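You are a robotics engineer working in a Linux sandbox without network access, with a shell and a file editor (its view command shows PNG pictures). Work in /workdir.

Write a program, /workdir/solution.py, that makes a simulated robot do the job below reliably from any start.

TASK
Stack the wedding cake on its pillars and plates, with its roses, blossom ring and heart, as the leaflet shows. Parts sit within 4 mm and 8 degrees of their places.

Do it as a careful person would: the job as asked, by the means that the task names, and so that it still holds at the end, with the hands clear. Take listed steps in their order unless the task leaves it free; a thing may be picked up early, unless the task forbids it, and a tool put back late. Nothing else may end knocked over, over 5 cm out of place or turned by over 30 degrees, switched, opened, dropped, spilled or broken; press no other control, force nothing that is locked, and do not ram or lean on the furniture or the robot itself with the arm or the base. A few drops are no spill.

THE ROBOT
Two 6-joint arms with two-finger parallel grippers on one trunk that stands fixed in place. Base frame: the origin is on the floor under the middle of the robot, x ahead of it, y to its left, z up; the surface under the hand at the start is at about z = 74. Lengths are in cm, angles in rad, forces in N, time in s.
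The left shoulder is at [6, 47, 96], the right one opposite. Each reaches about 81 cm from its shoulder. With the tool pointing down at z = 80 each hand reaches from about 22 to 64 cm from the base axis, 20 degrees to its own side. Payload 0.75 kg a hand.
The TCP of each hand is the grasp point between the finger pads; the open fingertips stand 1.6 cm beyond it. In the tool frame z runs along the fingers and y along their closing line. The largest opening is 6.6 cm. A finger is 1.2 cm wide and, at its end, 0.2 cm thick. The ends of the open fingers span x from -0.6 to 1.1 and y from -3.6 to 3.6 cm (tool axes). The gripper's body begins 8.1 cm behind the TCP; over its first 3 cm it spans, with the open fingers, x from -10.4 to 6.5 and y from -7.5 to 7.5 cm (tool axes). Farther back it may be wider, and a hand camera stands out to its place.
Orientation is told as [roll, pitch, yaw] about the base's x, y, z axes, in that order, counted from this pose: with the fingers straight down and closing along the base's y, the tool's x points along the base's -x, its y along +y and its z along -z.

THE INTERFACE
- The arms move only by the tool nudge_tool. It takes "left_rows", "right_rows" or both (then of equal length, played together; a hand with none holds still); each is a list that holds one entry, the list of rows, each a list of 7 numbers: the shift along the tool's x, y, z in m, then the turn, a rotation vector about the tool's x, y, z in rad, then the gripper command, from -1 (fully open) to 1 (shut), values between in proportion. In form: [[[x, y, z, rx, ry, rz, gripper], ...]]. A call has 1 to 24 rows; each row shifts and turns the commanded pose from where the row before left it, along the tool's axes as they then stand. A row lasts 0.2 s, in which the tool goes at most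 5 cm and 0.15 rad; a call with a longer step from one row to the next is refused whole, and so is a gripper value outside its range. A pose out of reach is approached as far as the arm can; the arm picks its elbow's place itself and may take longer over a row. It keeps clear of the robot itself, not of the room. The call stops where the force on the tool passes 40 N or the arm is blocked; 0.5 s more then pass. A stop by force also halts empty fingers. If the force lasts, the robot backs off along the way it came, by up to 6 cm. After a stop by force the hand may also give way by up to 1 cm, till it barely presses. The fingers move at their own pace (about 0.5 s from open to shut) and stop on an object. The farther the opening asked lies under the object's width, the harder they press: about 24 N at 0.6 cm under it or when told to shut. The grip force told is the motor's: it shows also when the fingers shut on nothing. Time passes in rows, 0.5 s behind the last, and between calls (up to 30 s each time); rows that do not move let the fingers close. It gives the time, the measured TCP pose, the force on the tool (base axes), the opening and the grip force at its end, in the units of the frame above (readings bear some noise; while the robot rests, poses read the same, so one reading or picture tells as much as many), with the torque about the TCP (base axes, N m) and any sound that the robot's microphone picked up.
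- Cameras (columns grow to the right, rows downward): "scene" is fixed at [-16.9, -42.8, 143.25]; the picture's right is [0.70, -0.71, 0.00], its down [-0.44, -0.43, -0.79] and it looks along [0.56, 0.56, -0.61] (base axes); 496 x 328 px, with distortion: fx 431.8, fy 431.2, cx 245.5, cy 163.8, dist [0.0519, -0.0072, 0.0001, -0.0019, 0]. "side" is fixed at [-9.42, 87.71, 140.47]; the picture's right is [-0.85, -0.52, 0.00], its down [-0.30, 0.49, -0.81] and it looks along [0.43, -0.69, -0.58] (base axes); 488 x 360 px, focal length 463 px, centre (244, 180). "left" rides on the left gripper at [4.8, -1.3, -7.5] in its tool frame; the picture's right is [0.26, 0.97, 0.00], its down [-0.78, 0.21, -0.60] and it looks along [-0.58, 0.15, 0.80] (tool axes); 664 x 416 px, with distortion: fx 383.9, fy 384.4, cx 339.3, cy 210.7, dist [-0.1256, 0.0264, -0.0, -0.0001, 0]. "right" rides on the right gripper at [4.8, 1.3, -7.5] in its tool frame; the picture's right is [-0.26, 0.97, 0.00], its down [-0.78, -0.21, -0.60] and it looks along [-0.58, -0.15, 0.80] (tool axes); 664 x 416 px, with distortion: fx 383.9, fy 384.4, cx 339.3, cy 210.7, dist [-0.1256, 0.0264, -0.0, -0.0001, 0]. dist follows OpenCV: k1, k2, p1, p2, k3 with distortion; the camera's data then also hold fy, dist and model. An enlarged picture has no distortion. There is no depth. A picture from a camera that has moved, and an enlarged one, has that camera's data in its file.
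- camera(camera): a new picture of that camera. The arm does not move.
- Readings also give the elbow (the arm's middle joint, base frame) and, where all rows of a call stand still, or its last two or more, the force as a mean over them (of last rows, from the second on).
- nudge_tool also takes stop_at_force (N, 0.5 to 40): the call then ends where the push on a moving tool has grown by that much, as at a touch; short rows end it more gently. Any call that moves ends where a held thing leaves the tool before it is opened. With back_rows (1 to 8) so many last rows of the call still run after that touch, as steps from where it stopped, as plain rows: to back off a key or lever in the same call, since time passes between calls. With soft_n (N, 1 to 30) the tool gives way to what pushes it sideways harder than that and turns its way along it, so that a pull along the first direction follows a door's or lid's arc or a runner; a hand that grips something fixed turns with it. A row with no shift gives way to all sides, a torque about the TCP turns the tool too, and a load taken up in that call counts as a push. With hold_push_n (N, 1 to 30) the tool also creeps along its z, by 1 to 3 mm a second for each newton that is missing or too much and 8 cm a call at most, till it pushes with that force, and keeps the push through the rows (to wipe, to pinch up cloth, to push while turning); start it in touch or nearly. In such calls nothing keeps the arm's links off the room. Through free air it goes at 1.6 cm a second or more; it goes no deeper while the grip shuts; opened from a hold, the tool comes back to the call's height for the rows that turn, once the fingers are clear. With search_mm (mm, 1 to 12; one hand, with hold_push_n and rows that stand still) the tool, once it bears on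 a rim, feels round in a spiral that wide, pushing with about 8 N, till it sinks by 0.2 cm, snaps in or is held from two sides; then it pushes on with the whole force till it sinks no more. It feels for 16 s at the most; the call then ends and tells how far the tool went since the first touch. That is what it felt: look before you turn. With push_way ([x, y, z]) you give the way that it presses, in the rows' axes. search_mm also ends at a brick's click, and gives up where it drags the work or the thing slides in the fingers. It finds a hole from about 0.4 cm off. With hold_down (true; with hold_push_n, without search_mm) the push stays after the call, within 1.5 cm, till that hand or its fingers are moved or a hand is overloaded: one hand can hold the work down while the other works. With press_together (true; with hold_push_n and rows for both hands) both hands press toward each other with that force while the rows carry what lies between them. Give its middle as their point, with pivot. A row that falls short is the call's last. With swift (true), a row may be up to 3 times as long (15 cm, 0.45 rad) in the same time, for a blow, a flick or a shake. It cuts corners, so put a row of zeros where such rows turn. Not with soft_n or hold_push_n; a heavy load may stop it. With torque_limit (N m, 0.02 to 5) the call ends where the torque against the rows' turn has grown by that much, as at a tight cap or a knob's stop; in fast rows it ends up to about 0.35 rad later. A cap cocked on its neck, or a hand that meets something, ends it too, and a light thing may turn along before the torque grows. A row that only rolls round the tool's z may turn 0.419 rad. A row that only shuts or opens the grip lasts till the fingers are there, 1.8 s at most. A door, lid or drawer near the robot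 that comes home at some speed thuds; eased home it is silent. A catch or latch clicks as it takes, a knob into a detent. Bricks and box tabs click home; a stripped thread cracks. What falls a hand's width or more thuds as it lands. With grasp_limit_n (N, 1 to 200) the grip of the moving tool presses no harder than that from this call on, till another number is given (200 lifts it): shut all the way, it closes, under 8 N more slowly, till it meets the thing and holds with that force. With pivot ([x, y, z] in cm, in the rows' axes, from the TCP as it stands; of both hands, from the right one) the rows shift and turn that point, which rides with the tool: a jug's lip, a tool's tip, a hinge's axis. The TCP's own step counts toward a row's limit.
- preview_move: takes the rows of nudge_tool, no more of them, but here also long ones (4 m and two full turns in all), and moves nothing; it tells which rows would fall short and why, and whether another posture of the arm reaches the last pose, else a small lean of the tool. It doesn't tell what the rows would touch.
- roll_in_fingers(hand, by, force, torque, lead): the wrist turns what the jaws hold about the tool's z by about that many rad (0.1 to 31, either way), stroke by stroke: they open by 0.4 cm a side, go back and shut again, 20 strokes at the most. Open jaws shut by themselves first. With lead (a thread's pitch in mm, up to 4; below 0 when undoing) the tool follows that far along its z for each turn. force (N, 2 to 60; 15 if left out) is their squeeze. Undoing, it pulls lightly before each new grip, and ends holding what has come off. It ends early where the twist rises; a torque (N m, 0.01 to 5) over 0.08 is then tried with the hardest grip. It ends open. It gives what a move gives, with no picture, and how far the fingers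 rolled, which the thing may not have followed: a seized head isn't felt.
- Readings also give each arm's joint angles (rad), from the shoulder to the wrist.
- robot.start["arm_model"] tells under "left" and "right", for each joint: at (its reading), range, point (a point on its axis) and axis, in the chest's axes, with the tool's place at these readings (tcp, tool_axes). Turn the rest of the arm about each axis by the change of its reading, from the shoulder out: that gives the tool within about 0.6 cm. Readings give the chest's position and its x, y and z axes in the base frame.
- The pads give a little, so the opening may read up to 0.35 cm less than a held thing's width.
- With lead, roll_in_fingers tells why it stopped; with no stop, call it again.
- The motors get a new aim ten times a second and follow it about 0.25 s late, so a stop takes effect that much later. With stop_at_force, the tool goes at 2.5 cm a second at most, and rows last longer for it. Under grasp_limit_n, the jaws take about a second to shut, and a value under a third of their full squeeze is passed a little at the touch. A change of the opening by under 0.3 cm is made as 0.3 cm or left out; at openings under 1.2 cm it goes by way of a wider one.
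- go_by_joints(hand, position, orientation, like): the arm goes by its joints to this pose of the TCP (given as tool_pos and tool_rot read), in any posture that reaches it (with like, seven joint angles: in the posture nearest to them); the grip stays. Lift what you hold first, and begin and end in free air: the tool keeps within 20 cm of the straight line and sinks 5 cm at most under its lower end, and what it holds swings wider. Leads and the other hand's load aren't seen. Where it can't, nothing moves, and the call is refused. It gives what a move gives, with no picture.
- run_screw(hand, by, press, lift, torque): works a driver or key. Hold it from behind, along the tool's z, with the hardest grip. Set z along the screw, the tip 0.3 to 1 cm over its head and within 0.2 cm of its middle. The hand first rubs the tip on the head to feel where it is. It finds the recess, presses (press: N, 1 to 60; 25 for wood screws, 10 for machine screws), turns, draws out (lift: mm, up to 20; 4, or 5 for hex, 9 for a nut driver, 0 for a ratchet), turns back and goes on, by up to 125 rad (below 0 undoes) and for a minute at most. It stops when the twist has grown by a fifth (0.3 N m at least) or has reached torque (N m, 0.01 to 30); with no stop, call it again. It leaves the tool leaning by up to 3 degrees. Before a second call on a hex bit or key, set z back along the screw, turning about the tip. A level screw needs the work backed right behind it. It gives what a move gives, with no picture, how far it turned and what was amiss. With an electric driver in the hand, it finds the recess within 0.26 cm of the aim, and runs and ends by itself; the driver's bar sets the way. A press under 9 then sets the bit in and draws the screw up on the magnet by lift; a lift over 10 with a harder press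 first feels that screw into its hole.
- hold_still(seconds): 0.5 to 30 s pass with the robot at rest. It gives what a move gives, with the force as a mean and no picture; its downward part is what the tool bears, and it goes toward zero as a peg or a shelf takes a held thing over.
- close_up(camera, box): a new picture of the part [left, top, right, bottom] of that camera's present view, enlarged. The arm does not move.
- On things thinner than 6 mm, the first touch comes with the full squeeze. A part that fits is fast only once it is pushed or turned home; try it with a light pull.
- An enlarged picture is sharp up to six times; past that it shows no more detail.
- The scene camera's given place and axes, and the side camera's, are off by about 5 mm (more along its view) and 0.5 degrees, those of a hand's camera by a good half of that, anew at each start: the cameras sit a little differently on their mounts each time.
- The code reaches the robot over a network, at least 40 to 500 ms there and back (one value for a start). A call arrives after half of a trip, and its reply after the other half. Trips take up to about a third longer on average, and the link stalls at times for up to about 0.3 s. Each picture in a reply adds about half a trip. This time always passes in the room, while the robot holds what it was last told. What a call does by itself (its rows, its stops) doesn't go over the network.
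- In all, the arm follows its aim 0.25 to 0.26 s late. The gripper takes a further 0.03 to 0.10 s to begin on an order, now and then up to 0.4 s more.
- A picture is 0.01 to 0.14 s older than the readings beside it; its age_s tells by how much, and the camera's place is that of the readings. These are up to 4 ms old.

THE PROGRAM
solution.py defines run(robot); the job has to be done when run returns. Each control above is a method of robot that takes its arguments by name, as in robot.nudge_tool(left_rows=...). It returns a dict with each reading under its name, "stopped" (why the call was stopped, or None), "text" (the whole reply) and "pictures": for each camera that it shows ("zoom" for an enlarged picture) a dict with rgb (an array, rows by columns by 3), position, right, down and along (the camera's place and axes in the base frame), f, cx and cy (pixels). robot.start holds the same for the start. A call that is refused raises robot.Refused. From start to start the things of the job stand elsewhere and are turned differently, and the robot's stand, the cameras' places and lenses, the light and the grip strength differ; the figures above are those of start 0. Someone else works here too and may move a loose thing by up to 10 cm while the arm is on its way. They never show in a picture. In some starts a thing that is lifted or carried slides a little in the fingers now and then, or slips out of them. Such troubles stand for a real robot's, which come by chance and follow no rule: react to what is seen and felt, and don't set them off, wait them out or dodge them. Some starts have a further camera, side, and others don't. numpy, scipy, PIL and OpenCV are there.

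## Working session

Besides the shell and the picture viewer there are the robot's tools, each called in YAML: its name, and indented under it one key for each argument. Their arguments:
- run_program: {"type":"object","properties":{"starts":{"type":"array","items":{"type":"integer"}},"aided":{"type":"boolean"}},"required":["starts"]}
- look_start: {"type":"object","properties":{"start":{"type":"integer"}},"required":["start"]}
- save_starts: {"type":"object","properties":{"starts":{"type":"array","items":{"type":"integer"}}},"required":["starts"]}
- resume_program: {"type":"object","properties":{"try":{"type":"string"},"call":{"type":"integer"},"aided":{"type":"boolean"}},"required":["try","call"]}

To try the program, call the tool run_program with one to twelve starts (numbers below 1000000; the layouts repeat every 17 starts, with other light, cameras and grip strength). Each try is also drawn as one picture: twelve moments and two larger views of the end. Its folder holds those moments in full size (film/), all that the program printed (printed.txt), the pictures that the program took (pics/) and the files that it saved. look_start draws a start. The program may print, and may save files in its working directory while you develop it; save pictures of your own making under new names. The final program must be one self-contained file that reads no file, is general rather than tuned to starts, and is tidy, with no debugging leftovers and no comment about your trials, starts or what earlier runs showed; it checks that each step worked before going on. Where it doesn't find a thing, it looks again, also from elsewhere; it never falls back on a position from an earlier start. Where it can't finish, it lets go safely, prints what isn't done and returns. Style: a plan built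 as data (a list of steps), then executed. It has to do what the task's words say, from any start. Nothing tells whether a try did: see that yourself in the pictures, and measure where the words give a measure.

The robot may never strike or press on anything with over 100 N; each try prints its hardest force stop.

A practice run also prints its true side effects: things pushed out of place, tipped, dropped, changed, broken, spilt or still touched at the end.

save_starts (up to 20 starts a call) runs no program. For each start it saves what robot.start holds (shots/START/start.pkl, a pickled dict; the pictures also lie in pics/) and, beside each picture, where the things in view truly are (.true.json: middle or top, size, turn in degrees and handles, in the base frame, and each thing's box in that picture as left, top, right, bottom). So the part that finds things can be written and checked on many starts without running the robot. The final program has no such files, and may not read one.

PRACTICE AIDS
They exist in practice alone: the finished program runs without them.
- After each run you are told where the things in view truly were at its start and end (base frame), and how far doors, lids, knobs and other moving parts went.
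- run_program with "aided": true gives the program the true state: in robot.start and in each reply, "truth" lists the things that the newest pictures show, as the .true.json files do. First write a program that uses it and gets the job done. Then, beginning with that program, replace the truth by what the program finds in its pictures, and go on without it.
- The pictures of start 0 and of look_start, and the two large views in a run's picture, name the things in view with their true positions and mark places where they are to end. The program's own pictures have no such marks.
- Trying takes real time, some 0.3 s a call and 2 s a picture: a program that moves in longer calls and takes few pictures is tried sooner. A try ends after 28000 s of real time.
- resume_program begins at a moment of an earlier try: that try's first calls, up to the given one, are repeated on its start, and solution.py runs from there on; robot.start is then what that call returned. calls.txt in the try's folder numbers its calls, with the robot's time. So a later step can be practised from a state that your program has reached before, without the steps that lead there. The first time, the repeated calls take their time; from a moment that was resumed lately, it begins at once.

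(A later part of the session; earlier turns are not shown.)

```bash
cd /workdir; for s in 34 35 46; do echo == $s; grep -E "INJECT|ON CAKE|EVERYWHERE|FOUND|CHECK False|SET DOWN|JAM|NOT LINED|BACKED" runs/023_start$s/notes.txt | sed 's/FOUND.*), (/FOUND (/' | cut -c1-100 | tr '\n' ';'; echo; done; echo; awk '$1>=890 && $1<=1005' runs/023_start34/notes.txt | grep -v "glide\|settle\|shut" | cut -c1-170
```

```text
== 34
91 INJECT drop;95 ON CAKE;115   CHECK False 0.49 [-34.5    3.04  -0.26  37.2   36.23   0.  ];115   CHECK False 0.49 [ 42.03 -64.76  -0.21  37.2   36.23   0.  ];115   CHECK False 0.49 [109.83  11.77  -0.31  37.2   36.23   0.  ];115   CHECK False 0.49 [33.3  79.57 -0.35 37.2  36.23  0.  ];115 FOUND ('pink', array([40.73, 15.52, 80.55]), 52)] missing [];146 INJECT doubt;151 ON CAKE;169   CHECK False 0.36 [-144.41   -8.     -0.2    -0.55   -0.06    0.  ];169   CHECK False 0.36 [-67.87 -75.8   -0.16  -0.55  -0.06   0.  ];169 FOUND ('pink', array([29.74, 14.42, 80.56]), 1)] missing [];293 INJECT doubt;298 ON CAKE;315 FOUND ('red', array([37.02, 14.72, 81.13]), 2)] missing [];346 INJECT doubt;349 ON CAKE;367   CHECK False 0.59 [-70.47 -79.03  -0.52  -0.19   0.19   0.  ];367   CHECK False 0.59 [  3.64 -74.54  -0.55  -0.19   0.19   0.  ];367 FOUND ('long', array([33.39, 10.81, 80.47]), 0)] missing [];435 EVERYWHERE;477 FOUND ('short', array([41.57, -4.65, 74.86]), 1)] missing [];542   JAM;562   JAM;586 INJECT doubt;589 ON CAKE;606 FOUND ('large', array([37.02, 14.72, 86.11]), 0)] missing [];638 INJECT doubt;643 ON CAKE;659 FOUND ('middle', array([37.02, 14.76, 87.19]), 0)] missing [];689 INJECT doubt;693 ON CAKE;712 FOUND ('red', array([36.98, 14.84, 92.23]), 1)] missing [];741 INJECT doubt;745 ON CAKE;764   CHECK False 0.68 [  3.37 -54.08   0.44   0.06   0.11   0.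  ];764   CHECK False 0.68 [ 57.68 -50.33   0.     0.06   0.11   0.  ];764   CHECK False 0.68 [53.93  3.99 -0.02  0.06  0.11  0.  ];764 FOUND ('short', array([39.89, 12.31, 91.67]), 0)] missing [];894 INJECT doubt;899 ON CAKE;918 FOUND ('small', array([36.83, 14.71, 95.44]), 1)] missing [];927 SET DOWN;956 FOUND ('top', array([ 41.85, -12.57,  74.72]), 1)] missing [];1003 INJECT doubt;1006 ON CAKE;1021 FOUND ('top', array([36.97, 14.67, 96.45]), 1)] missing [];1053 INJECT doubt;1057 ON CAKE;1073 FOUND ('ring', array([ 36.98,  14.76, 100.44]), 1)] missing [];1113 INJECT doubt;1117 ON CAKE;1131 FOUND ('heart', array([ 36.9 ,  14.8 , 101.11]), 1)] missing [];
== 35
102 INJECT doubt;106 ON CAKE;126 FOUND ('pink', array([45.05, 15.01, 80.53]), 1)] missing [];249 INJECT doubt;254 ON CAKE;273 FOUND ('red', array([37.83, 14.94, 81.06]), 1)] missing [];302 INJECT doubt;305 ON CAKE;322   CHECK False 0.69 [-73.88 -74.82   0.11  -0.1    0.05   0.  ];322   CHECK False 0.69 [  0.36 -74.69   0.01  -0.1    0.05   0.  ];322 FOUND ('long', array([34.12, 11.22, 80.52]), 0)] missing [];441   JAM;463 INJECT doubt;468 ON CAKE;486 FOUND ('large', array([37.66, 14.93, 86.2 ]), 0)] missing [];519 INJECT doubt;523 ON CAKE;539 FOUND ('middle', array([37.73, 14.95, 87.14]), 0)] missing [];567 INJECT doubt;572 ON CAKE;589 FOUND ('red', array([37.8 , 15.  , 92.25]), 1)] missing [];617 INJECT doubt;621 ON CAKE;637 FOUND ('short', array([40.44, 17.67, 91.64]), 0)] missing [];765 INJECT doubt;770 ON CAKE;827 EVERYWHERE;896 ON CAKE;917 FOUND ('small', array([37.71, 15.05, 95.51]), 0)] missing [];965 INJECT doubt;968 ON CAKE;987 FOUND ('top', array([37.79, 14.77, 96.49]), 2)] missing [];1021 INJECT doubt;1026 ON CAKE;1041 FOUND ('ring', array([ 37.71,  15.07, 100.41]), 1)] missing [];1076   JAM;1108 INJECT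 doubt;1112 ON CAKE;1130   CHECK False 0.34 [-0.04 -1.15  0.71 -3.64  1.06 50.43];1130 FOUND ('heart', array([ 37.71,  14.88, 101.2 ]), 4)] missing [];
== 46
107 INJECT doubt;111 ON CAKE;161 EVERYWHERE;226 ON CAKE;243 FOUND ('red', array([24.96,  3.29, 74.84]), 0)] missing ['pink'];336 EVERYWHERE;406 ON CAKE;423 FOUND ('pink', array([40.15, 19.78, 80.5 ]), 1)] missing [];423 INJECT shift;485   JAM;511 INJECT doubt;516 ON CAKE;534 FOUND ('red', array([32.99, 19.59, 81.06]), 2)] missing [];587 INJECT doubt;590 ON CAKE;606   CHECK False 0.62 [ -0.62 -74.69   0.04  -0.11   0.08   0.  ];606   CHECK False 0.62 [ 73.63 -74.67   0.04  -0.11   0.08   0.  ];606   CHECK False 0.62 [73.61 -0.42  0.04 -0.11  0.08  0.  ];606 FOUND ('long', array([36.65, 16.02, 80.51]), 0)] missing [];697 INJECT shift;761 INJECT doubt;764 ON CAKE;781 FOUND ('large', array([32.96, 19.61, 86.11]), 0)] missing [];814 INJECT doubt;818 ON CAKE;833 FOUND ('middle', array([33.19, 19.69, 87.12]), 0)] missing [];861 INJECT doubt;866 ON CAKE;885 FOUND ('red', array([33.16, 19.74, 92.26]), 1)] missing [];915 INJECT doubt;919 ON CAKE;940   CHECK False 0.68 [ -0.   -53.83   0.6    0.07   0.13   0.  ];940   CHECK False 0.68 [ 54.44 -53.2    0.26   0.07   0.13   0.  ];940   CHECK False 0.68 [53.81  1.24  0.11  0.07  0.13  0.  ];940 FOUND ('short', array([35.82, 17.07, 91.67]), 0)] missing [];1051 EVERYWHERE;1098 FOUND ('heart', array([24.93, -1.71, 74.92]), 0)] missing [];1135 INJECT doubt;1139 ON CAKE;1155 FOUND ('small', array([33.17, 19.75, 95.6 ]), 1)] missing [];1198 INJECT doubt;1201 ON CAKE;1216 FOUND ('top', array([33.13, 19.76, 96.45]), 0)] missing [];1258 INJECT doubt;1262 ON CAKE;1276 FOUND ('ring', array([ 32.98,  19.83, 100.43]), 1)] missing [];1311 INJECT doubt;1315 ON CAKE;1331 FOUND ('heart', array([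 33.02,  19.81, 101.21]), 2)] missing [];

890    fit#128 2 sma 0.74/28 moved [-0.04  0.    0.02 -0.04 -0.08 -0.46] slack [-1.89 -0.77 -1.53 -0.25 -0.17 -0.02]
890    observe 0.74 [-1.18 -1.24  1.71  0.22 -0.66  0.76]
894 INJECT doubt
894 TROUBLE a part (small) is not where it should be [36.83 14.65 95.59]  ['execute', 'advance', '_chk']
899 ON CAKE
918    fit#129 6 bot 0.55/16 lar 0.37/13 mid 0.25/31 sho 0.10/93 moved [ 0.21 -2.12 -0.22  0.91  0.39 -0.  ] slack [-0.74  1.71 -0.86 -1.15  0.4  -0.13]
918   CHECK True 0.40 [-0.72 -0.67  0.28 -0.44  1.19 -1.13]
918 FOUND [('short', array([39.85, 12.01, 91.57]), 1), ('small', array([36.83, 14.71, 95.44]), 1)] missing []
918 PICK top right [ 46.04 -15.48  74.75] lean 1 tilt 0  spot None gap 1.6
921    fit#130 1 top 0.65/13 moved [-0.78  0.32  0.26 -0.    0.01 -1.36] slack [ 0.04 -0.02 -1.49  0.   -0.    0.  ]
927 SET DOWN
934 TROUBLE a part (top) is not where it should be [ 41.75 -12.5   74.94]  ['execute', 'advance', 'set_down']
956    fit#131 7 bot 0.58/46 rig 0.90/154 moved [-0.02  0.01  0.03  0.29  0.14 12.82] slack [ 0.83  0.33 -0.09 -0.14  0.01  0.13]
956 FOUND [('small', array([36.83, 14.71, 95.44]), 1), ('top', array([ 41.85, -12.57,  74.72]), 1)] missing []
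956 PICK top left [ 41.85 -12.57  74.72] lean 1 tilt 42  spot 0 gap 1.6
961    fit#132 1 top 0.69/14 moved [ 2.75 -1.96  0.01 -0.46 -0.28 -0.49] slack [-0.16  0.11 -0.03  0.05  0.03  0.  ]
980    fit#133 3 mid 0.52/9 sma 0.73/26 top 0.70/37 moved [-0.77 -0.37 -0.33  9.7  -0.02  9.26] slack [-3.78 -3.22  0.14 -0.37  0.09 -0.34]
980    fit#134 3 mid 0.52/9 sma 0.75/26 top 0.70/37 moved [-0.18 -0.15  0.07  0.45 -0.34  0.21] slack [-3.79 -3.86 -0.07 -0.29  0.19 -0.01]
980   regain 0.70 slid [-0.84  0.71 -0.28] [11.79 -0.23 11.32]
988    fit#135 3 mid 0.52/9 sma 0.77/26 top 0.71/38 moved [ 0.37  0.54 -0.35 -0.41  0.22  0.69] slack [-4.57 -0.55 -0.26 -0.01  0.24 -0.01]
988    fit#136 3 mid 0.52/9 sma 0.77/26 top 0.71/38 moved [ 0.02  0.1  -0.06 -0.09 -0.01  0.1 ] slack [-4.34 -0.75 -0.32 -0.03  0.23 -0.01]
988   regain 0.71 slid [ 0.26 -0.11 -0.3 ] [-0.51  0.22  0.72]
993    fit#137 3 mid 0.58/9 sma 0.76/23 top 0.71/39 moved [-0.04 -0.28  0.31  0.22  0.36 -0.26] slack [-4.06 -1.18 -0.26 -0.05  0.23 -0.01]
993    observe 0.71 [ 0.28 -0.94 29.23 -0.32  0.58  0.86]
996    fit#138 2 mid 0.52/9 sma 0.65/8 top 0.59/19 moved [-0.32  0.07  0.15  0.15 -0.64 -0.22] slack [-3.56 -0.23 -0.98 -0.05  0.24 -0.  ]
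996    observe 0.59 [ 0.2  -0.53 15.44 -1.04  0.13 -0.71]
999    fit#139 2 mid 0.56/9 sma 0.64/6 top 0.61/19 moved [-0.01 -0.38  0.    0.36 -0.   -0.  ] slack [-3.53 -0.25 -1.07 -0.11  0.27 -0.  ]
999    observe 0.61 [-0.07 -1.48  2.35 -1.49  0.12 -1.05]
1003 INJECT doubt
1003 TROUBLE a part (top) is not where it should be [36.93 14.58 96.69]  ['execute', 'advance', '_chk']
```

```bash
cd /workdir; awk '$1>=765 && $1<=965' runs/023_start35/notes.txt | grep -v "glide\|settle\|shut" | cut -c1-170; awk '$1>=1021' runs/023_start35/notes.txt | grep -v "glide\|settle\|shut\|fit#" | cut -c1-170
```

```text
765 INJECT doubt
765 TROUBLE a part (small) is not where it should be [37.75 15.05 95.62]  ['execute', 'advance', '_chk']
770 ON CAKE
789    fit#116 6 bot 0.47/24 lar 0.48/19 mid 0.24/38 sho 0.10/97 moved [-0.81  1.05 -0.02 -0.51  0.34  0.12] slack [-0.58 -0.58 -0.81 -0.47 -0.73  0.36]
811    fit#117 7 bot 0.37/244 lef 0.62/49 rig 0.58/80 top 0.50/34 rin 0.72/12 lar 0.54/55 mid 0.42/63 sho 0.22/37 moved [-0.81  1.05 -0.02 -0.51  0.34  0.12] slack [-0.2 
827 EVERYWHERE
872    fit#118 18 bot 0.47/364 lar 0.58/12 mid 0.74/9 moved [-0.81  1.05 -0.02 -0.51  0.34  0.12] slack [-0.64 -0.93 -0.06  0.25  0.11  0.01]
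872    fit#119 18 bot 0.47/365 lar 0.57/13 mid 0.63/10 lef 0.70/260 rig 0.66/269 moved [-0.23 -0.03  0.    0.02  0.03 -0.05] slack [-0.67 -0.83  0.5   0.15  0.1   0.07]
896 ON CAKE
917    fit#120 6 bot 0.45/53 lar 0.47/26 mid 0.33/39 sho 0.12/97 moved [ 1.65  3.    0.39 -0.73  0.41  0.06] slack [-1.11  0.3   0.08 -0.34 -0.44  0.1 ]
917   CHECK True 0.44 [-0.04  0.13  1.01  0.07  0.34 -0.27]
917 FOUND [('heart', array([42.3 , -2.99, 75.31]), 84), ('small', array([37.71, 15.05, 95.51]), 0)] missing []
917 PICK top left [ 45.77 -15.87  74.72] lean 1 tilt 54  spot 0 gap 1.6
923    fit#121 1 top 0.71/13 moved [ 3.17 -1.42  0.13 -0.39  0.16 -0.59] slack [-0.18  0.08 -0.74  0.04  0.    0.  ]
938    fit#122 3 mid 0.50/9 sma 0.74/22 top 0.62/39 moved [ 1.85  0.19 -1.17 -8.74  1.77 -6.72] slack [-2.76 -4.71  0.17  0.19  0.04  0.28]
938    fit#123 3 mid 0.46/10 sma 0.74/22 top 0.65/39 moved [-0.09  0.07  0.07 -0.37 -0.11  0.13] slack [-2.06 -5.33 -0.43  0.12 -0.09  0.  ]
938   regain 0.65 slid [0.98 0.57 0.03] [-12.03   1.67  -9.14]
946    fit#124 3 mid 0.42/11 sma 0.68/26 top 0.63/37 moved [-0.31 -0.11  0.48 -0.33 -0.45 -0.44] slack [-2.5  -3.03 -0.04  0.08 -0.06  0.01]
946    fit#125 3 mid 0.41/11 sma 0.68/26 top 0.63/37 moved [-0.02  0.11  0.12  0.03  0.02  0.24] slack [-1.79 -3.51  0.11  0.1  -0.12 -0.01]
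946   regain 0.63 slid [-0.17  0.08  0.42] [-0.39 -0.22 -0.39]
950    fit#126 3 mid 0.36/11 sma 0.66/21 top 0.64/39 moved [-0.17  0.31 -0.21 -0.1  -0.8   0.78] slack [-1.58 -3.54 -0.85  0.12 -0.12 -0.01]
950    observe 0.64 [-0.8   0.64 27.63  1.13 -0.11 -1.15]
955    fit#127 3 mid 0.41/10 sma 0.66/22 top 0.65/39 moved [ 0.08  0.03 -0.08  0.23  0.23 -0.03] slack [-1.32 -3.49 -1.    0.12 -0.11 -0.01]
955    observe 0.65 [-1.06 -0.   28.54 -0.21  0.3   0.08]
958    fit#128 2 mid 0.46/9 sma 0.56/7 top 0.61/20 moved [ 0.59 -1.24 -0.25  0.71  1.63 -1.43] slack [-1.28 -4.37 -0.91  0.11 -0.13 -0.01]
958    observe 0.61 [-0.12 -2.46 14.56 -2.21  0.73  0.77]
961    fit#129 2 mid 0.44/10 sma 0.69/5 top 0.59/18 moved [ 0.2  -0.44 -0.18  0.33  0.61 -0.74] slack [-0.94 -5.   -1.45  0.05 -0.18 -0.02]
961    observe 0.59 [ 0.06 -3.56 -0.22 -3.25  0.78  0.68]
965 INJECT doubt
965 TROUBLE a part (top) is not where it should be [37.93 14.56 96.41]  ['execute', 'advance', '_chk']
1021 INJECT doubt
1021 TROUBLE a part (ring) is not where it should be [ 37.9   15.01 100.44]  ['execute', 'advance', '_chk']
1026 ON CAKE
1041   CHECK True 0.52 [-0.14  0.33  0.76  0.75 -0.07 -0.  ]
1041 FOUND [('top', array([37.76, 15.04, 96.43]), 1), ('ring', array([ 37.71,  15.07, 100.41]), 1)] missing []
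1041 PICK heart right [42.3  -2.99 75.31] lean 84 tilt 54  spot 0 gap 0.9
1063   regain 0.65 slid [ 1.35  0.01 -1.03] [3.05 0.04 2.24]
1069    observe 0.63 [ 0.05  1.27 18.16 -0.98  0.63 -0.  ]
1072    observe 0.64 [ 0.08 -0.24 18.06 -0.54  0.4   0.  ]
1075   regain 0.56 slid [ 1.28 -0.27  0.81] [ 4.34  0.2  -6.88]
1075    observe 0.56 [ 4.99 -3.22 11.89 -4.23 -6.74  0.  ]
1076   JAM
1086   regain 0.57 slid [-2.47 -0.72  3.36] [ 0.54 -1.97  0.4 ]
1093    observe 0.58 [-0.48 -0.2  16.01 -1.82  1.45 -0.  ]
1101    observe 0.59 [-0.5   0.08 21.35  0.54  0.2  -0.  ]
1104    observe 0.52 [-0.13 -0.56  1.67 -0.35  1.82 -0.  ]
1108 INJECT doubt
1108 TROUBLE a part (heart) is not where it should be [ 37.78  14.93 101.31]  ['execute', 'advance', '_chk']
1112 ON CAKE
1130   CHECK False 0.34 [-0.04 -1.15  0.71 -3.64  1.06 50.43]
1130 FOUND [('ring', array([ 37.71,  15.07, 100.41]), 1), ('heart', array([ 37.71,  14.88, 101.2 ]), 4)] missing []
1130 PICK heart left [ 37.71  14.88 101.2 ] lean 4 tilt 30  spot 0 gap 1.6
1146   regain 0.63 slid [ 2.74 -0.26 -4.75] [-0.42 -0.6  -0.24]
1150    observe 0.59 [ 0.1   0.1  17.43  0.45  0.35  0.56]
1153    observe 0.54 [-0.16  0.82  1.26  2.05  0.08 -0.12]
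1157   CHECK True 0.49 [-0.03 -0.46 -0.07 -0.21  0.01 -0.31]
```

```bash
cd /workdir; ls; wc -l src/*.py; cat mk.sh
```

```text
G.pkl
base.py
c1.py
c2.py
c3.py
cal7.pkl
core.py
dev_exp.py
dev_inj.py
dev_job.py
dev_prev.py
dev_rec.py
dev_survey.py
dl.py
dv.py
exp7.py
f1.py
g1.py
g2.py
g3.py
g4.py
geo.py
gfit.py
held.pkl
kin.py
mk.sh
mont.py
pics
plot.py
runs
shots
solution.py
src
start0
sub.py
surv.py
survey_run.py
t1.py
t10.py
t11.py
t12.py
t13.py
t14.py
t15.py
t16.py
t17.py
t18.py
t19.py
t2.py
t20.py
t21.py
t22.py
t23.py
t24.py
t25.py
t26.py
t27.py
t28.py
t29.py
t3.py
t30.py
t31.py
t32.py
t33.py
t34.py
t35.py
t36.py
t37.py
t38.py
t39.py
t4.py
t40.py
t41.py
t42.py
t43.py
t44.py
t45.py
t46.py
t47.py
t48.py
t49.py
t5.py
t50.py
t51.py
t52.py
t53.py
t54.py
t55.py
t56.py
t57.py
t6.py
t7.py
t8.py
t9.py
view
   219 src/a_frames.py
   121 src/b_solids.py
   130 src/c_shapes.py
   347 src/d_vision.py
   219 src/e_room.py
   143 src/f_arm.py
   303 src/g_find.py
   308 src/h_bench.py
   204 src/i_grasp.py
   334 src/j_job.py
    10 src/k_run.py
  2338 total
cat src/*.py > core.py
cat core.py "$@" > solution.py
```

```bash
cd /workdir; cat src/j_job.py
```

```text
# ---------------------------------------------------------------- the job

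FIRM_GRIP, GENTLE_GRIP = 200, 15
SETBACKS = 14
AIMS = (0.0, 0.0, 0.13, -0.13)  # along the watching hand's line of sight, where the cameras are least sure


def nearest_turn(seat, pose, order):
    """The seat, turned about its axis toward the pose in steps that look the same (any turn, for a round part)."""
    yaw = yaw_of(inverse(seat) @ pose)
    return seat @ standing((0, 0, 0), yaw if order == AROUND else yaw - wrapped(yaw, 2 * np.pi / order))


class Job(Bench):
    """Carries out the steps of the plan."""

    def support(self, step):
        return next(thing for thing in self.stacked() if thing.kind == step.support)

    def seat(self, step, spot, near=None):
        """A part's pose when it is in place, turned like a pose near it; a plate's lies over the pillars as they stand."""
        support = self.support(step)
        seat = standing(carry(support.pose, [*step.spots[spot], step.height]), yaw_of(support.pose))
        tops = [carry(thing.pose, HEIGHT[thing.kind] * UP) for thing in self.things
                if thing.seat and thing.kind in ("long", "short") and thing.seat[0].support == step.support]
        if step.kind in ("large", "small") and len(tops) == 4:
            seat[:2, 3] = np.mean(tops, 0)[:2]
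        if step.kind == "heart":
            seat = standing(seat[:3, 3], np.pi / 2 + wrapped(yaw_of(self.cake.pose), np.pi / 2))
        return seat if near is None else nearest_turn(seat, near, step.order)

    def measure(self, views, parts=(), slide=0.0):
        """Fits these parts and what is stacked to the views; the bottom tier is the anchor."""
        loose = [thing for thing in self.stacked()[1:] if thing.kind in PLAIN_EDGES and thing not in parts]
        for thing in loose:
            thing.expect(spread([0.07, 0.07, 0.03], [0.008, 0.008, 0.02]), self.seat(*thing.seat, thing.pose))
        fit(views, [self.cake, *loose, *parts], self.things, [*loose, *parts], slide=slide)

    def watch(self, handling, step):
        """The other hand's picture of the seat."""
        watcher, seat = handling.arm.other, self.seat(step, handling.spot)
        return self.look(watcher, carry(seat, step.depth * UP), 3.0 + SHAPES[step.kind].radius)

    def observe(self, handling, step, earlier=()):
        """Measures the held part over its seat with both cameras. Returns the views and the part's seat."""
        arm, part = handling.arm, handling.part
        arm.other.loosen(0.0)
        views = [*earlier, self.watch(handling, step), self.look(arm)]
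        usual, before = part.score, part.pose
        self.measure(views, [part.expect(spread(0.1, 0.04))], slide=0.0 if earlier else 0.3)
        if part.score < 0.75 * usual:
            fitted, part.pose, views = (part.pose, part.score), before, views[-2:]
            self.regain(views, part)
            if part.score < 0.85 * usual:
                part.pose, part.score = fitted
        return views, self.seat(step, handling.spot, arm.tool() @ part.pose)

    def regain(self, views, part):
        """Finds how a part lies in the fingers, where it may have slid or swung."""
        loosely, start = spread([0.3, 0.12, 0.3], [0.04, 0.12, 0.05]), part.pose
        self.measure(views, [part.expect(loosely)], slide=0.8)
        swings = [frame(PAD, about(1, angle)) @ frame(-PAD) @ start for angle in (0.2, -0.2, 0.45, -0.45)]
        fit_from([part.pose, *swings], views, part, self.things, loosely, slide=0.8)
        if part.kind in LARGE:
            turn_to_fit(views, part, self.things, 7)
        self.measure(views, [part.expect(loosely)], slide=0.3)

    def vantages(self, arm, step, seat):
        """Two tool poses from which the other hand sees the held part over its seat; the better one comes last."""
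        watcher, hover = arm.other, shifted(seat, (step.depth + 0.5) * UP) @ inverse(arm.held.pose)
        entry = carry(seat, (step.depth + 0.25) * UP)
        points = entry + ring_at(PEGS[step.support] @ seat[:2, :2].T if step.kind in ("large", "small") else circle(0.3, 3), 0.0)
        bodies = [(thing.shape, thing.pose) for thing in self.things if not thing.holder]
        bodies += [*arm_bodies(arm.hand, hover, arm.opening), (arm.held.shape, shifted(seat, (step.depth + HOVER) * UP))]
        screens = Room(bodies)
        room = Room(bodies + [body for shift in ([0, 0, 2.5], [0, 0, -step.depth - 0.5], -STAND_OFF * hover[:3, 2])
                              for body in arm_bodies(arm.hand, shifted(hover, shift), arm.opening + 1.6)])
        distances = np.array([14, 18, 24]) + (3 if step.kind in LARGE else 0)
        tools = gazes(watcher, entry - (step.depth > 2) * UP, distances, (6, 15, 27, 42), aims=(0.25, 0.5))
        tools = tools[sight_lines(watcher, tools, entry[None] + (HOVER + 1.0) * UP).any((1, 2))]
        known = np.eye(3) / 80 ** 2 + 0.3 * insight(sight_lines(arm, hover[None], points))[0]
        main, learnt = best_gaze(watcher, room, screens, tools, points, known)
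        if main is None:
            raise Trouble(f"the {watcher.hand} hand has nowhere to watch from")
        if step.kind == "top":
            points = points + (HOVER - 0.4) * UP
            tools = gazes(watcher, points[0], (13, 16, 20), (-33, -25), aims=(0.25, 0.5))
        else:
            sights = unit(carry(np.r_[[main], tools], watcher.calibration.mount()[None, :3, 3])[:, 0] - entry)
            tools = tools[sights[1:] @ sights[0] < 0.9]
        second, _ = best_gaze(watcher, room, screens, tools, points, known + learnt)
        return [main] if second is None else [second, main]

    def hover_pose(self, handling, step):
        """The easiest of the tool poses that hold the part, as it lies in the fingers, over its seat."""
        arm, order = handling.arm, step.order
        seat = self.seat(step, handling.spot, arm.tool() @ arm.held.pose)
        tools = seat @ standing((0, 0, 0), np.arange(order) * 2 * np.pi / order) @ inverse(arm.held.pose)
        room = self.room(arm, alone=True, without=[arm.held])
        costs = working_costs(arm, room, tools, arm.opening + 0.9, step.depth + HOVER, np.zeros(order))
        if not np.isfinite(costs).any():
            nearly = shifted(tools, 0.35 * UP)
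            costs = working_costs(arm, room, nearly, arm.opening + 0.6, step.depth + HOVER - 0.35, np.zeros(order), care=0.6)
        if not np.isfinite(costs).any():
            raise Trouble(f"the {arm.hand} arm cannot bring the part to its place")
        hovers = shifted(tools, (step.depth + HOVER) * UP)
        efforts = abs(np.nan_to_num(arm.calibration.joints(hovers)) - arm.q).max(1)
        return hovers[(costs + 0.1 * efforts + 0.6 * efforts.clip(0, 0.3)).argmin()]

    def pick(self, handling):
        """Looks at the part from close by, takes it and lifts it."""
        arm, part = handling.arm, handling.part
        back = frame([0, 0, -STAND_OFF])
        self.open_to(arm, min(handling.width + 1.6, WIDE_OPEN))
        self.travel(arm, arm.calibration.joints(part.pose @ handling.grasp @ back))
        believed, view = part.place, self.look(arm)
        arm.slack.info = Slack().info
        fit([view], [part], self.things, [part.expect(spread([0.5, 0.5, 0.05], [0.01, 0.01, 0.06]))], slide=0.8)
        if not shows([view], part, self.things) and all(np.linalg.norm(believed - place) > 0.7 for place in self.searched):
            raise Lost(part, believed)
        if handling.gap < 1.6:
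            arm.set_opening(handling.width + handling.gap)
        tool = part.pose @ handling.grasp
        spare = self.room(arm, without=[part], alone=True).clearance(arm.hand, tool[None], arm.opening)[0]
        tool = shifted(tool, np.clip(-spare, 0, 0.9 if part.kind == "heart" else 0.3) * UP)
        arm.settle(tool @ frame([0, 0, -2.0]), PAD, tool[:3, 2], tolerance=0.12)
        arm.glide(tool, step=0.4)
        arm.set_opening(0, FIRM_GRIP if part.kind in LARGE else GENTLE_GRIP)
        if abs(arm.opening - handling.width) > 0.55 or arm.opening < 0.25:
            arm.set_opening(handling.width + handling.gap)
            arm.glide(tool @ back)
            raise Lost(part, believed)
        part.origin, part.pose = part.pose, inverse(arm.tool()) @ part.pose
        part.pose[1, 3] = inverse(handling.grasp)[1, 3]
        part.holder, arm.held = arm.hand, part
        arm.glide(shifted(arm.tool(), 3.0 * UP), step=0.5)

    def bring(self, handling, step):
        """Carries the held part over its seat and finds how it lies in the fingers. Returns the views of it."""
        arm, watcher, views, sought = handling.arm, handling.arm.other, [], False
        for _ in range(5):
            hover = self.hover_pose(handling, step)
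            handling.aim = shifted(hover, -(step.depth + HOVER) * UP)
            if views and apart(arm.tool(), hover) < 3.0:
                return views
            self.travel(arm, arm.calibration.joints(hover))
            views = []
            for tool in self.vantages(arm, step, self.seat(step, handling.spot, hover @ arm.held.pose)):
                if apart(watcher.tool(), tool) > 1.5:
                    self.travel(watcher, watcher.calibration.joints(tool))
                views.append(self.watch(handling, step))
            views.append(self.look(arm))
            self.regain(views, handling.part)
            if not (sought or self.stack_shows()):
                self.find_stack(watcher)
                views, sought = [], True
        raise Trouble(f"a part for {step.name} does not keep still in the fingers")

    def line_up(self, handling, step, views, aim):
        """Holds the part upright just over its seat, as both cameras see it. Tells whether that came about."""
        arm, part = handling.arm, handling.part
        seat = self.seat(step, handling.spot, arm.tool() @ part.pose)
        offset = aim * unit((seat[:3, 3] - views[-2].eye) * [1, 1, 0]) + (step.depth + 0.55) * UP
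        for attempt in range(5):
            arm.settle(shifted(seat, offset) @ inverse(part.pose), part.place, -UP)
            views, seat = self.observe(handling, step, views[:1])
            miss = twist_between(shifted(seat, offset), arm.tool() @ part.pose)
            if np.linalg.norm(miss[:2]) < 0.1 + 0.02 * attempt and np.linalg.norm(miss[3:]) < 0.04 + 0.008 * attempt:
                return True
        return False

    def lower(self, handling, step):
        """Lowers the part straight into its seat, and lifts it again if it meets a rim. Tells whether it went in."""
        arm, part = handling.arm, handling.part
        seat = self.seat(step, handling.spot)
        for height in [step.depth - 0.8] * (step.depth > 1.5) + [0.05, -0.15]:
            arm.glide(shifted(arm.tool(), (seat[2, 3] + height - carry(arm.tool(), part.place)[2]) * UP), step=0.25)
            _, seat = self.observe(handling, step)
            miss = twist_between(seat, arm.tool() @ part.pose)
            if miss[2] > step.depth - 0.3 or np.linalg.norm(miss[:2]) > 0.6 or np.linalg.norm(miss[3:]) > 0.17:
                arm.glide(shifted(arm.tool(), (step.depth + HOVER - miss[2]) * UP), step=0.4)
                return False
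            if miss[2] < 0.3:
                break
        return True

    def let_go(self, arm):
        """Opens the fingers as far as there is room for, and draws them back."""
        part, tool = arm.held, arm.tool()
        roomy = self.room(arm).clearance(arm.hand, tool[None], arm.opening + 1.8)[0] > 0.3
        part.pose, part.holder, arm.held = tool @ part.pose, None, None
        arm.set_opening(arm.opening + (1.8 if roomy else 1.0))
        arm.glide(tool @ frame([0, 0, -STAND_OFF]), step=0.5)

    def sits(self, step, spot, part):
        miss = twist_between(part.pose, self.seat(step, spot, part.pose))
        return np.linalg.norm(miss[:3]) < 0.36 and np.linalg.norm(miss[3:]) < 0.125

    def check(self, step, spot, part, views):
        """Marks a part as stacked if the views show it in its seat."""
        guesses = [self.seat(step, spot, part.pose), part.pose]
        self.measure(views, [part.expect(spread(0.15, 0.05))], slide=0.3)
        fit_from(guesses, views, part, self.things, spread(0.1, 0.05))
        if not (shows(views, part, self.things) and self.sits(step, spot, part)):
            raise Lost(part, part.place)
        part.seat = step, spot

    def place(self, handling, step):
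        """Brings the held part into its seat and lets go. Returns both hands' views of it."""
        for aim in AIMS:
            if self.line_up(handling, step, self.bring(handling, step), aim) and self.lower(handling, step):
                self.let_go(handling.arm)
                handling.arm.other.loosen(0.0)
                return [self.watch(handling, step), self.look(handling.arm)]
        raise Trouble(f"a part of {step.name} would not go into its seat")

    def free_spots(self, step):
        return [spot for spot in range(len(step.spots)) if all(thing.seat != (step, spot) for thing in self.things)]

    def free_seats(self, step):
        return {spot: self.seat(step, spot) for spot in self.free_spots(step)}

    def choose(self, step):
        """How the next part of a step is taken, and by which rule it is set in; one that lies on the cake goes first."""
        parts = [thing for thing in self.things if thing.kind == step.kind and not thing.seat]
        on_cake = [part for part in parts if part.middle[2] > TABLE + ICING["bottom"]]
        if not parts:
            raise Trouble(f"a part for {step.name} was not found")
        ways = [(step, self.free_seats(step)), (step, {})]
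        if step.kind == "heart" and not on_cake:  # once it stands in its socket, it can be turned
            ways.insert(1, (replace(step, any_turn=True), self.free_seats(step)))
        for care, (way, seats) in itertools.product((1.0, 0.5), ways):
            handling = choose_handling(self, way, on_cake or parts, seats, care)
            if handling:
                return handling, way
        raise Trouble(f"no hand can take a part for {step.name}")

    def advance(self, step):
        """Brings one more part of this step to its place, or nearer to it. A tool pose that fails is shunned."""
        handling, way = self.choose(step)
        try:
            self.open_to(handling.arm.other, WIDE_OPEN)
            self.pick(handling)
            if handling.spot is not None:
                return self.check(step, handling.spot, handling.part, self.place(handling, way))
        except Trouble:
            handling.arm.shunned.append(handling.aim)
            raise
        self.set_down(handling.arm)

    def set_down(self, arm):
        """Lays the held part on a free spot, or back where it was; it then has to be found again."""
        part = arm.held
        step = next(step for step in PLAN if step.kind == part.kind and self.free_spots(step))
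        onward = onward_test(self, replace(step, any_turn=step.kind == "heart"), self.free_seats(step).values())
        tool = parking(self, arm, onward)
        if tool is None:
            tool = shifted(part.origin, 0.2 * UP) @ inverse(part.pose)
        self.travel(arm, arm.calibration.joints(shifted(tool, 4 * UP)))
        arm.settle(shifted(tool, 1.5 * UP), PAD, -UP, tolerance=0.2)
        arm.glide(tool, step=0.3)
        self.let_go(arm)
        raise Lost(part, part.place)

    def look_on_cake(self, step):
        """Looks for a missing part of this step in the free seats, and then beside them."""
        support, height = self.support(step), step.height if step.kind in LARGE else ICING[step.support]
        spots = carry(support.pose, ring_at(np.vstack([MIDDLE, circle(support.shape.radius / 2, 6)]), height))
        self.beware()
        views = [view for arm in self.arms.values()
                 for view in self.scan(arm, spots + 1.5 * UP, 3, distances=(18, 24), elevations=(25, 45, 65))]
        self.unknown = []
        self.measure(views, slide=0.5)
        spins = standing((0, 0, 0), np.arange(8 if step.kind == "heart" else 1) * np.pi / 8)
        seats = [seat @ spin for seat in self.free_seats(step).values() for spin in spins]
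        part = Thing(step.kind, frame())
        for beside in (False, True):
            guesses = edge_proposals(views[::3], self.things, step.kind, spots, 12) if beside else seats
            if guesses:
                fit_from(guesses, views, part, self.things, spread(0.3, 0.15) if beside else spread(0.1, 0.05))
                if step.kind in LARGE:
                    turn_to_fit(views, part, self.things, 7)
                if shows(views, part, self.things):
                    part.seat = next(((step, spot) for spot in self.free_spots(step) if self.sits(step, spot, part)), None)
                    return self.things.append(part)

    def recover(self, step, trouble):
        """Frees the hands, and looks for what is not where it was believed to be."""
        for arm in self.arms.values():
            self.back_out(arm)
        for arm in self.arms.values():
            if arm.held:
                self.set_down(arm)
        self.rest()
        if isinstance(trouble, Lost):
            self.things.remove(trouble.part)
            self.searched.append(trouble.place)
            if np.linalg.norm((trouble.place - self.cake.place)[:2]) < 11:
                self.look_on_cake(step)
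            if self.missing():
                self.look_around(trouble.place)
        if self.missing() or not isinstance(trouble, Lost):
            self.look_everywhere()
            if step.kind in self.missing():
                self.look_on_cake(step)

    def execute(self, plan):
        """Does the steps in their order, each till all its parts are seen to be in place."""
        goes, trouble = 0, Trouble("not all parts were found") if self.missing() else None
        for step in plan:
            while self.free_spots(step):
                goes += 1
                if goes > len(self.stacked()) + SETBACKS:
                    raise trouble or Trouble(f"a part of {step.name} does not sit as it should")
                try:
                    if trouble:
                        self.recover(step, trouble)
                        trouble = None
                    if self.free_spots(step):
                        self.advance(step)
                except (Trouble, self.robot.Refused, ValueError) as error:
                    trouble = error

    def withdraw(self):
        """Puts down what a hand still holds, and takes the hands away."""
        for arm in self.arms.values():
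            with suppress(Trouble):
                self.back_out(arm)
                if arm.held:
                    self.set_down(arm)
        with suppress(Trouble):
            self.rest()
```

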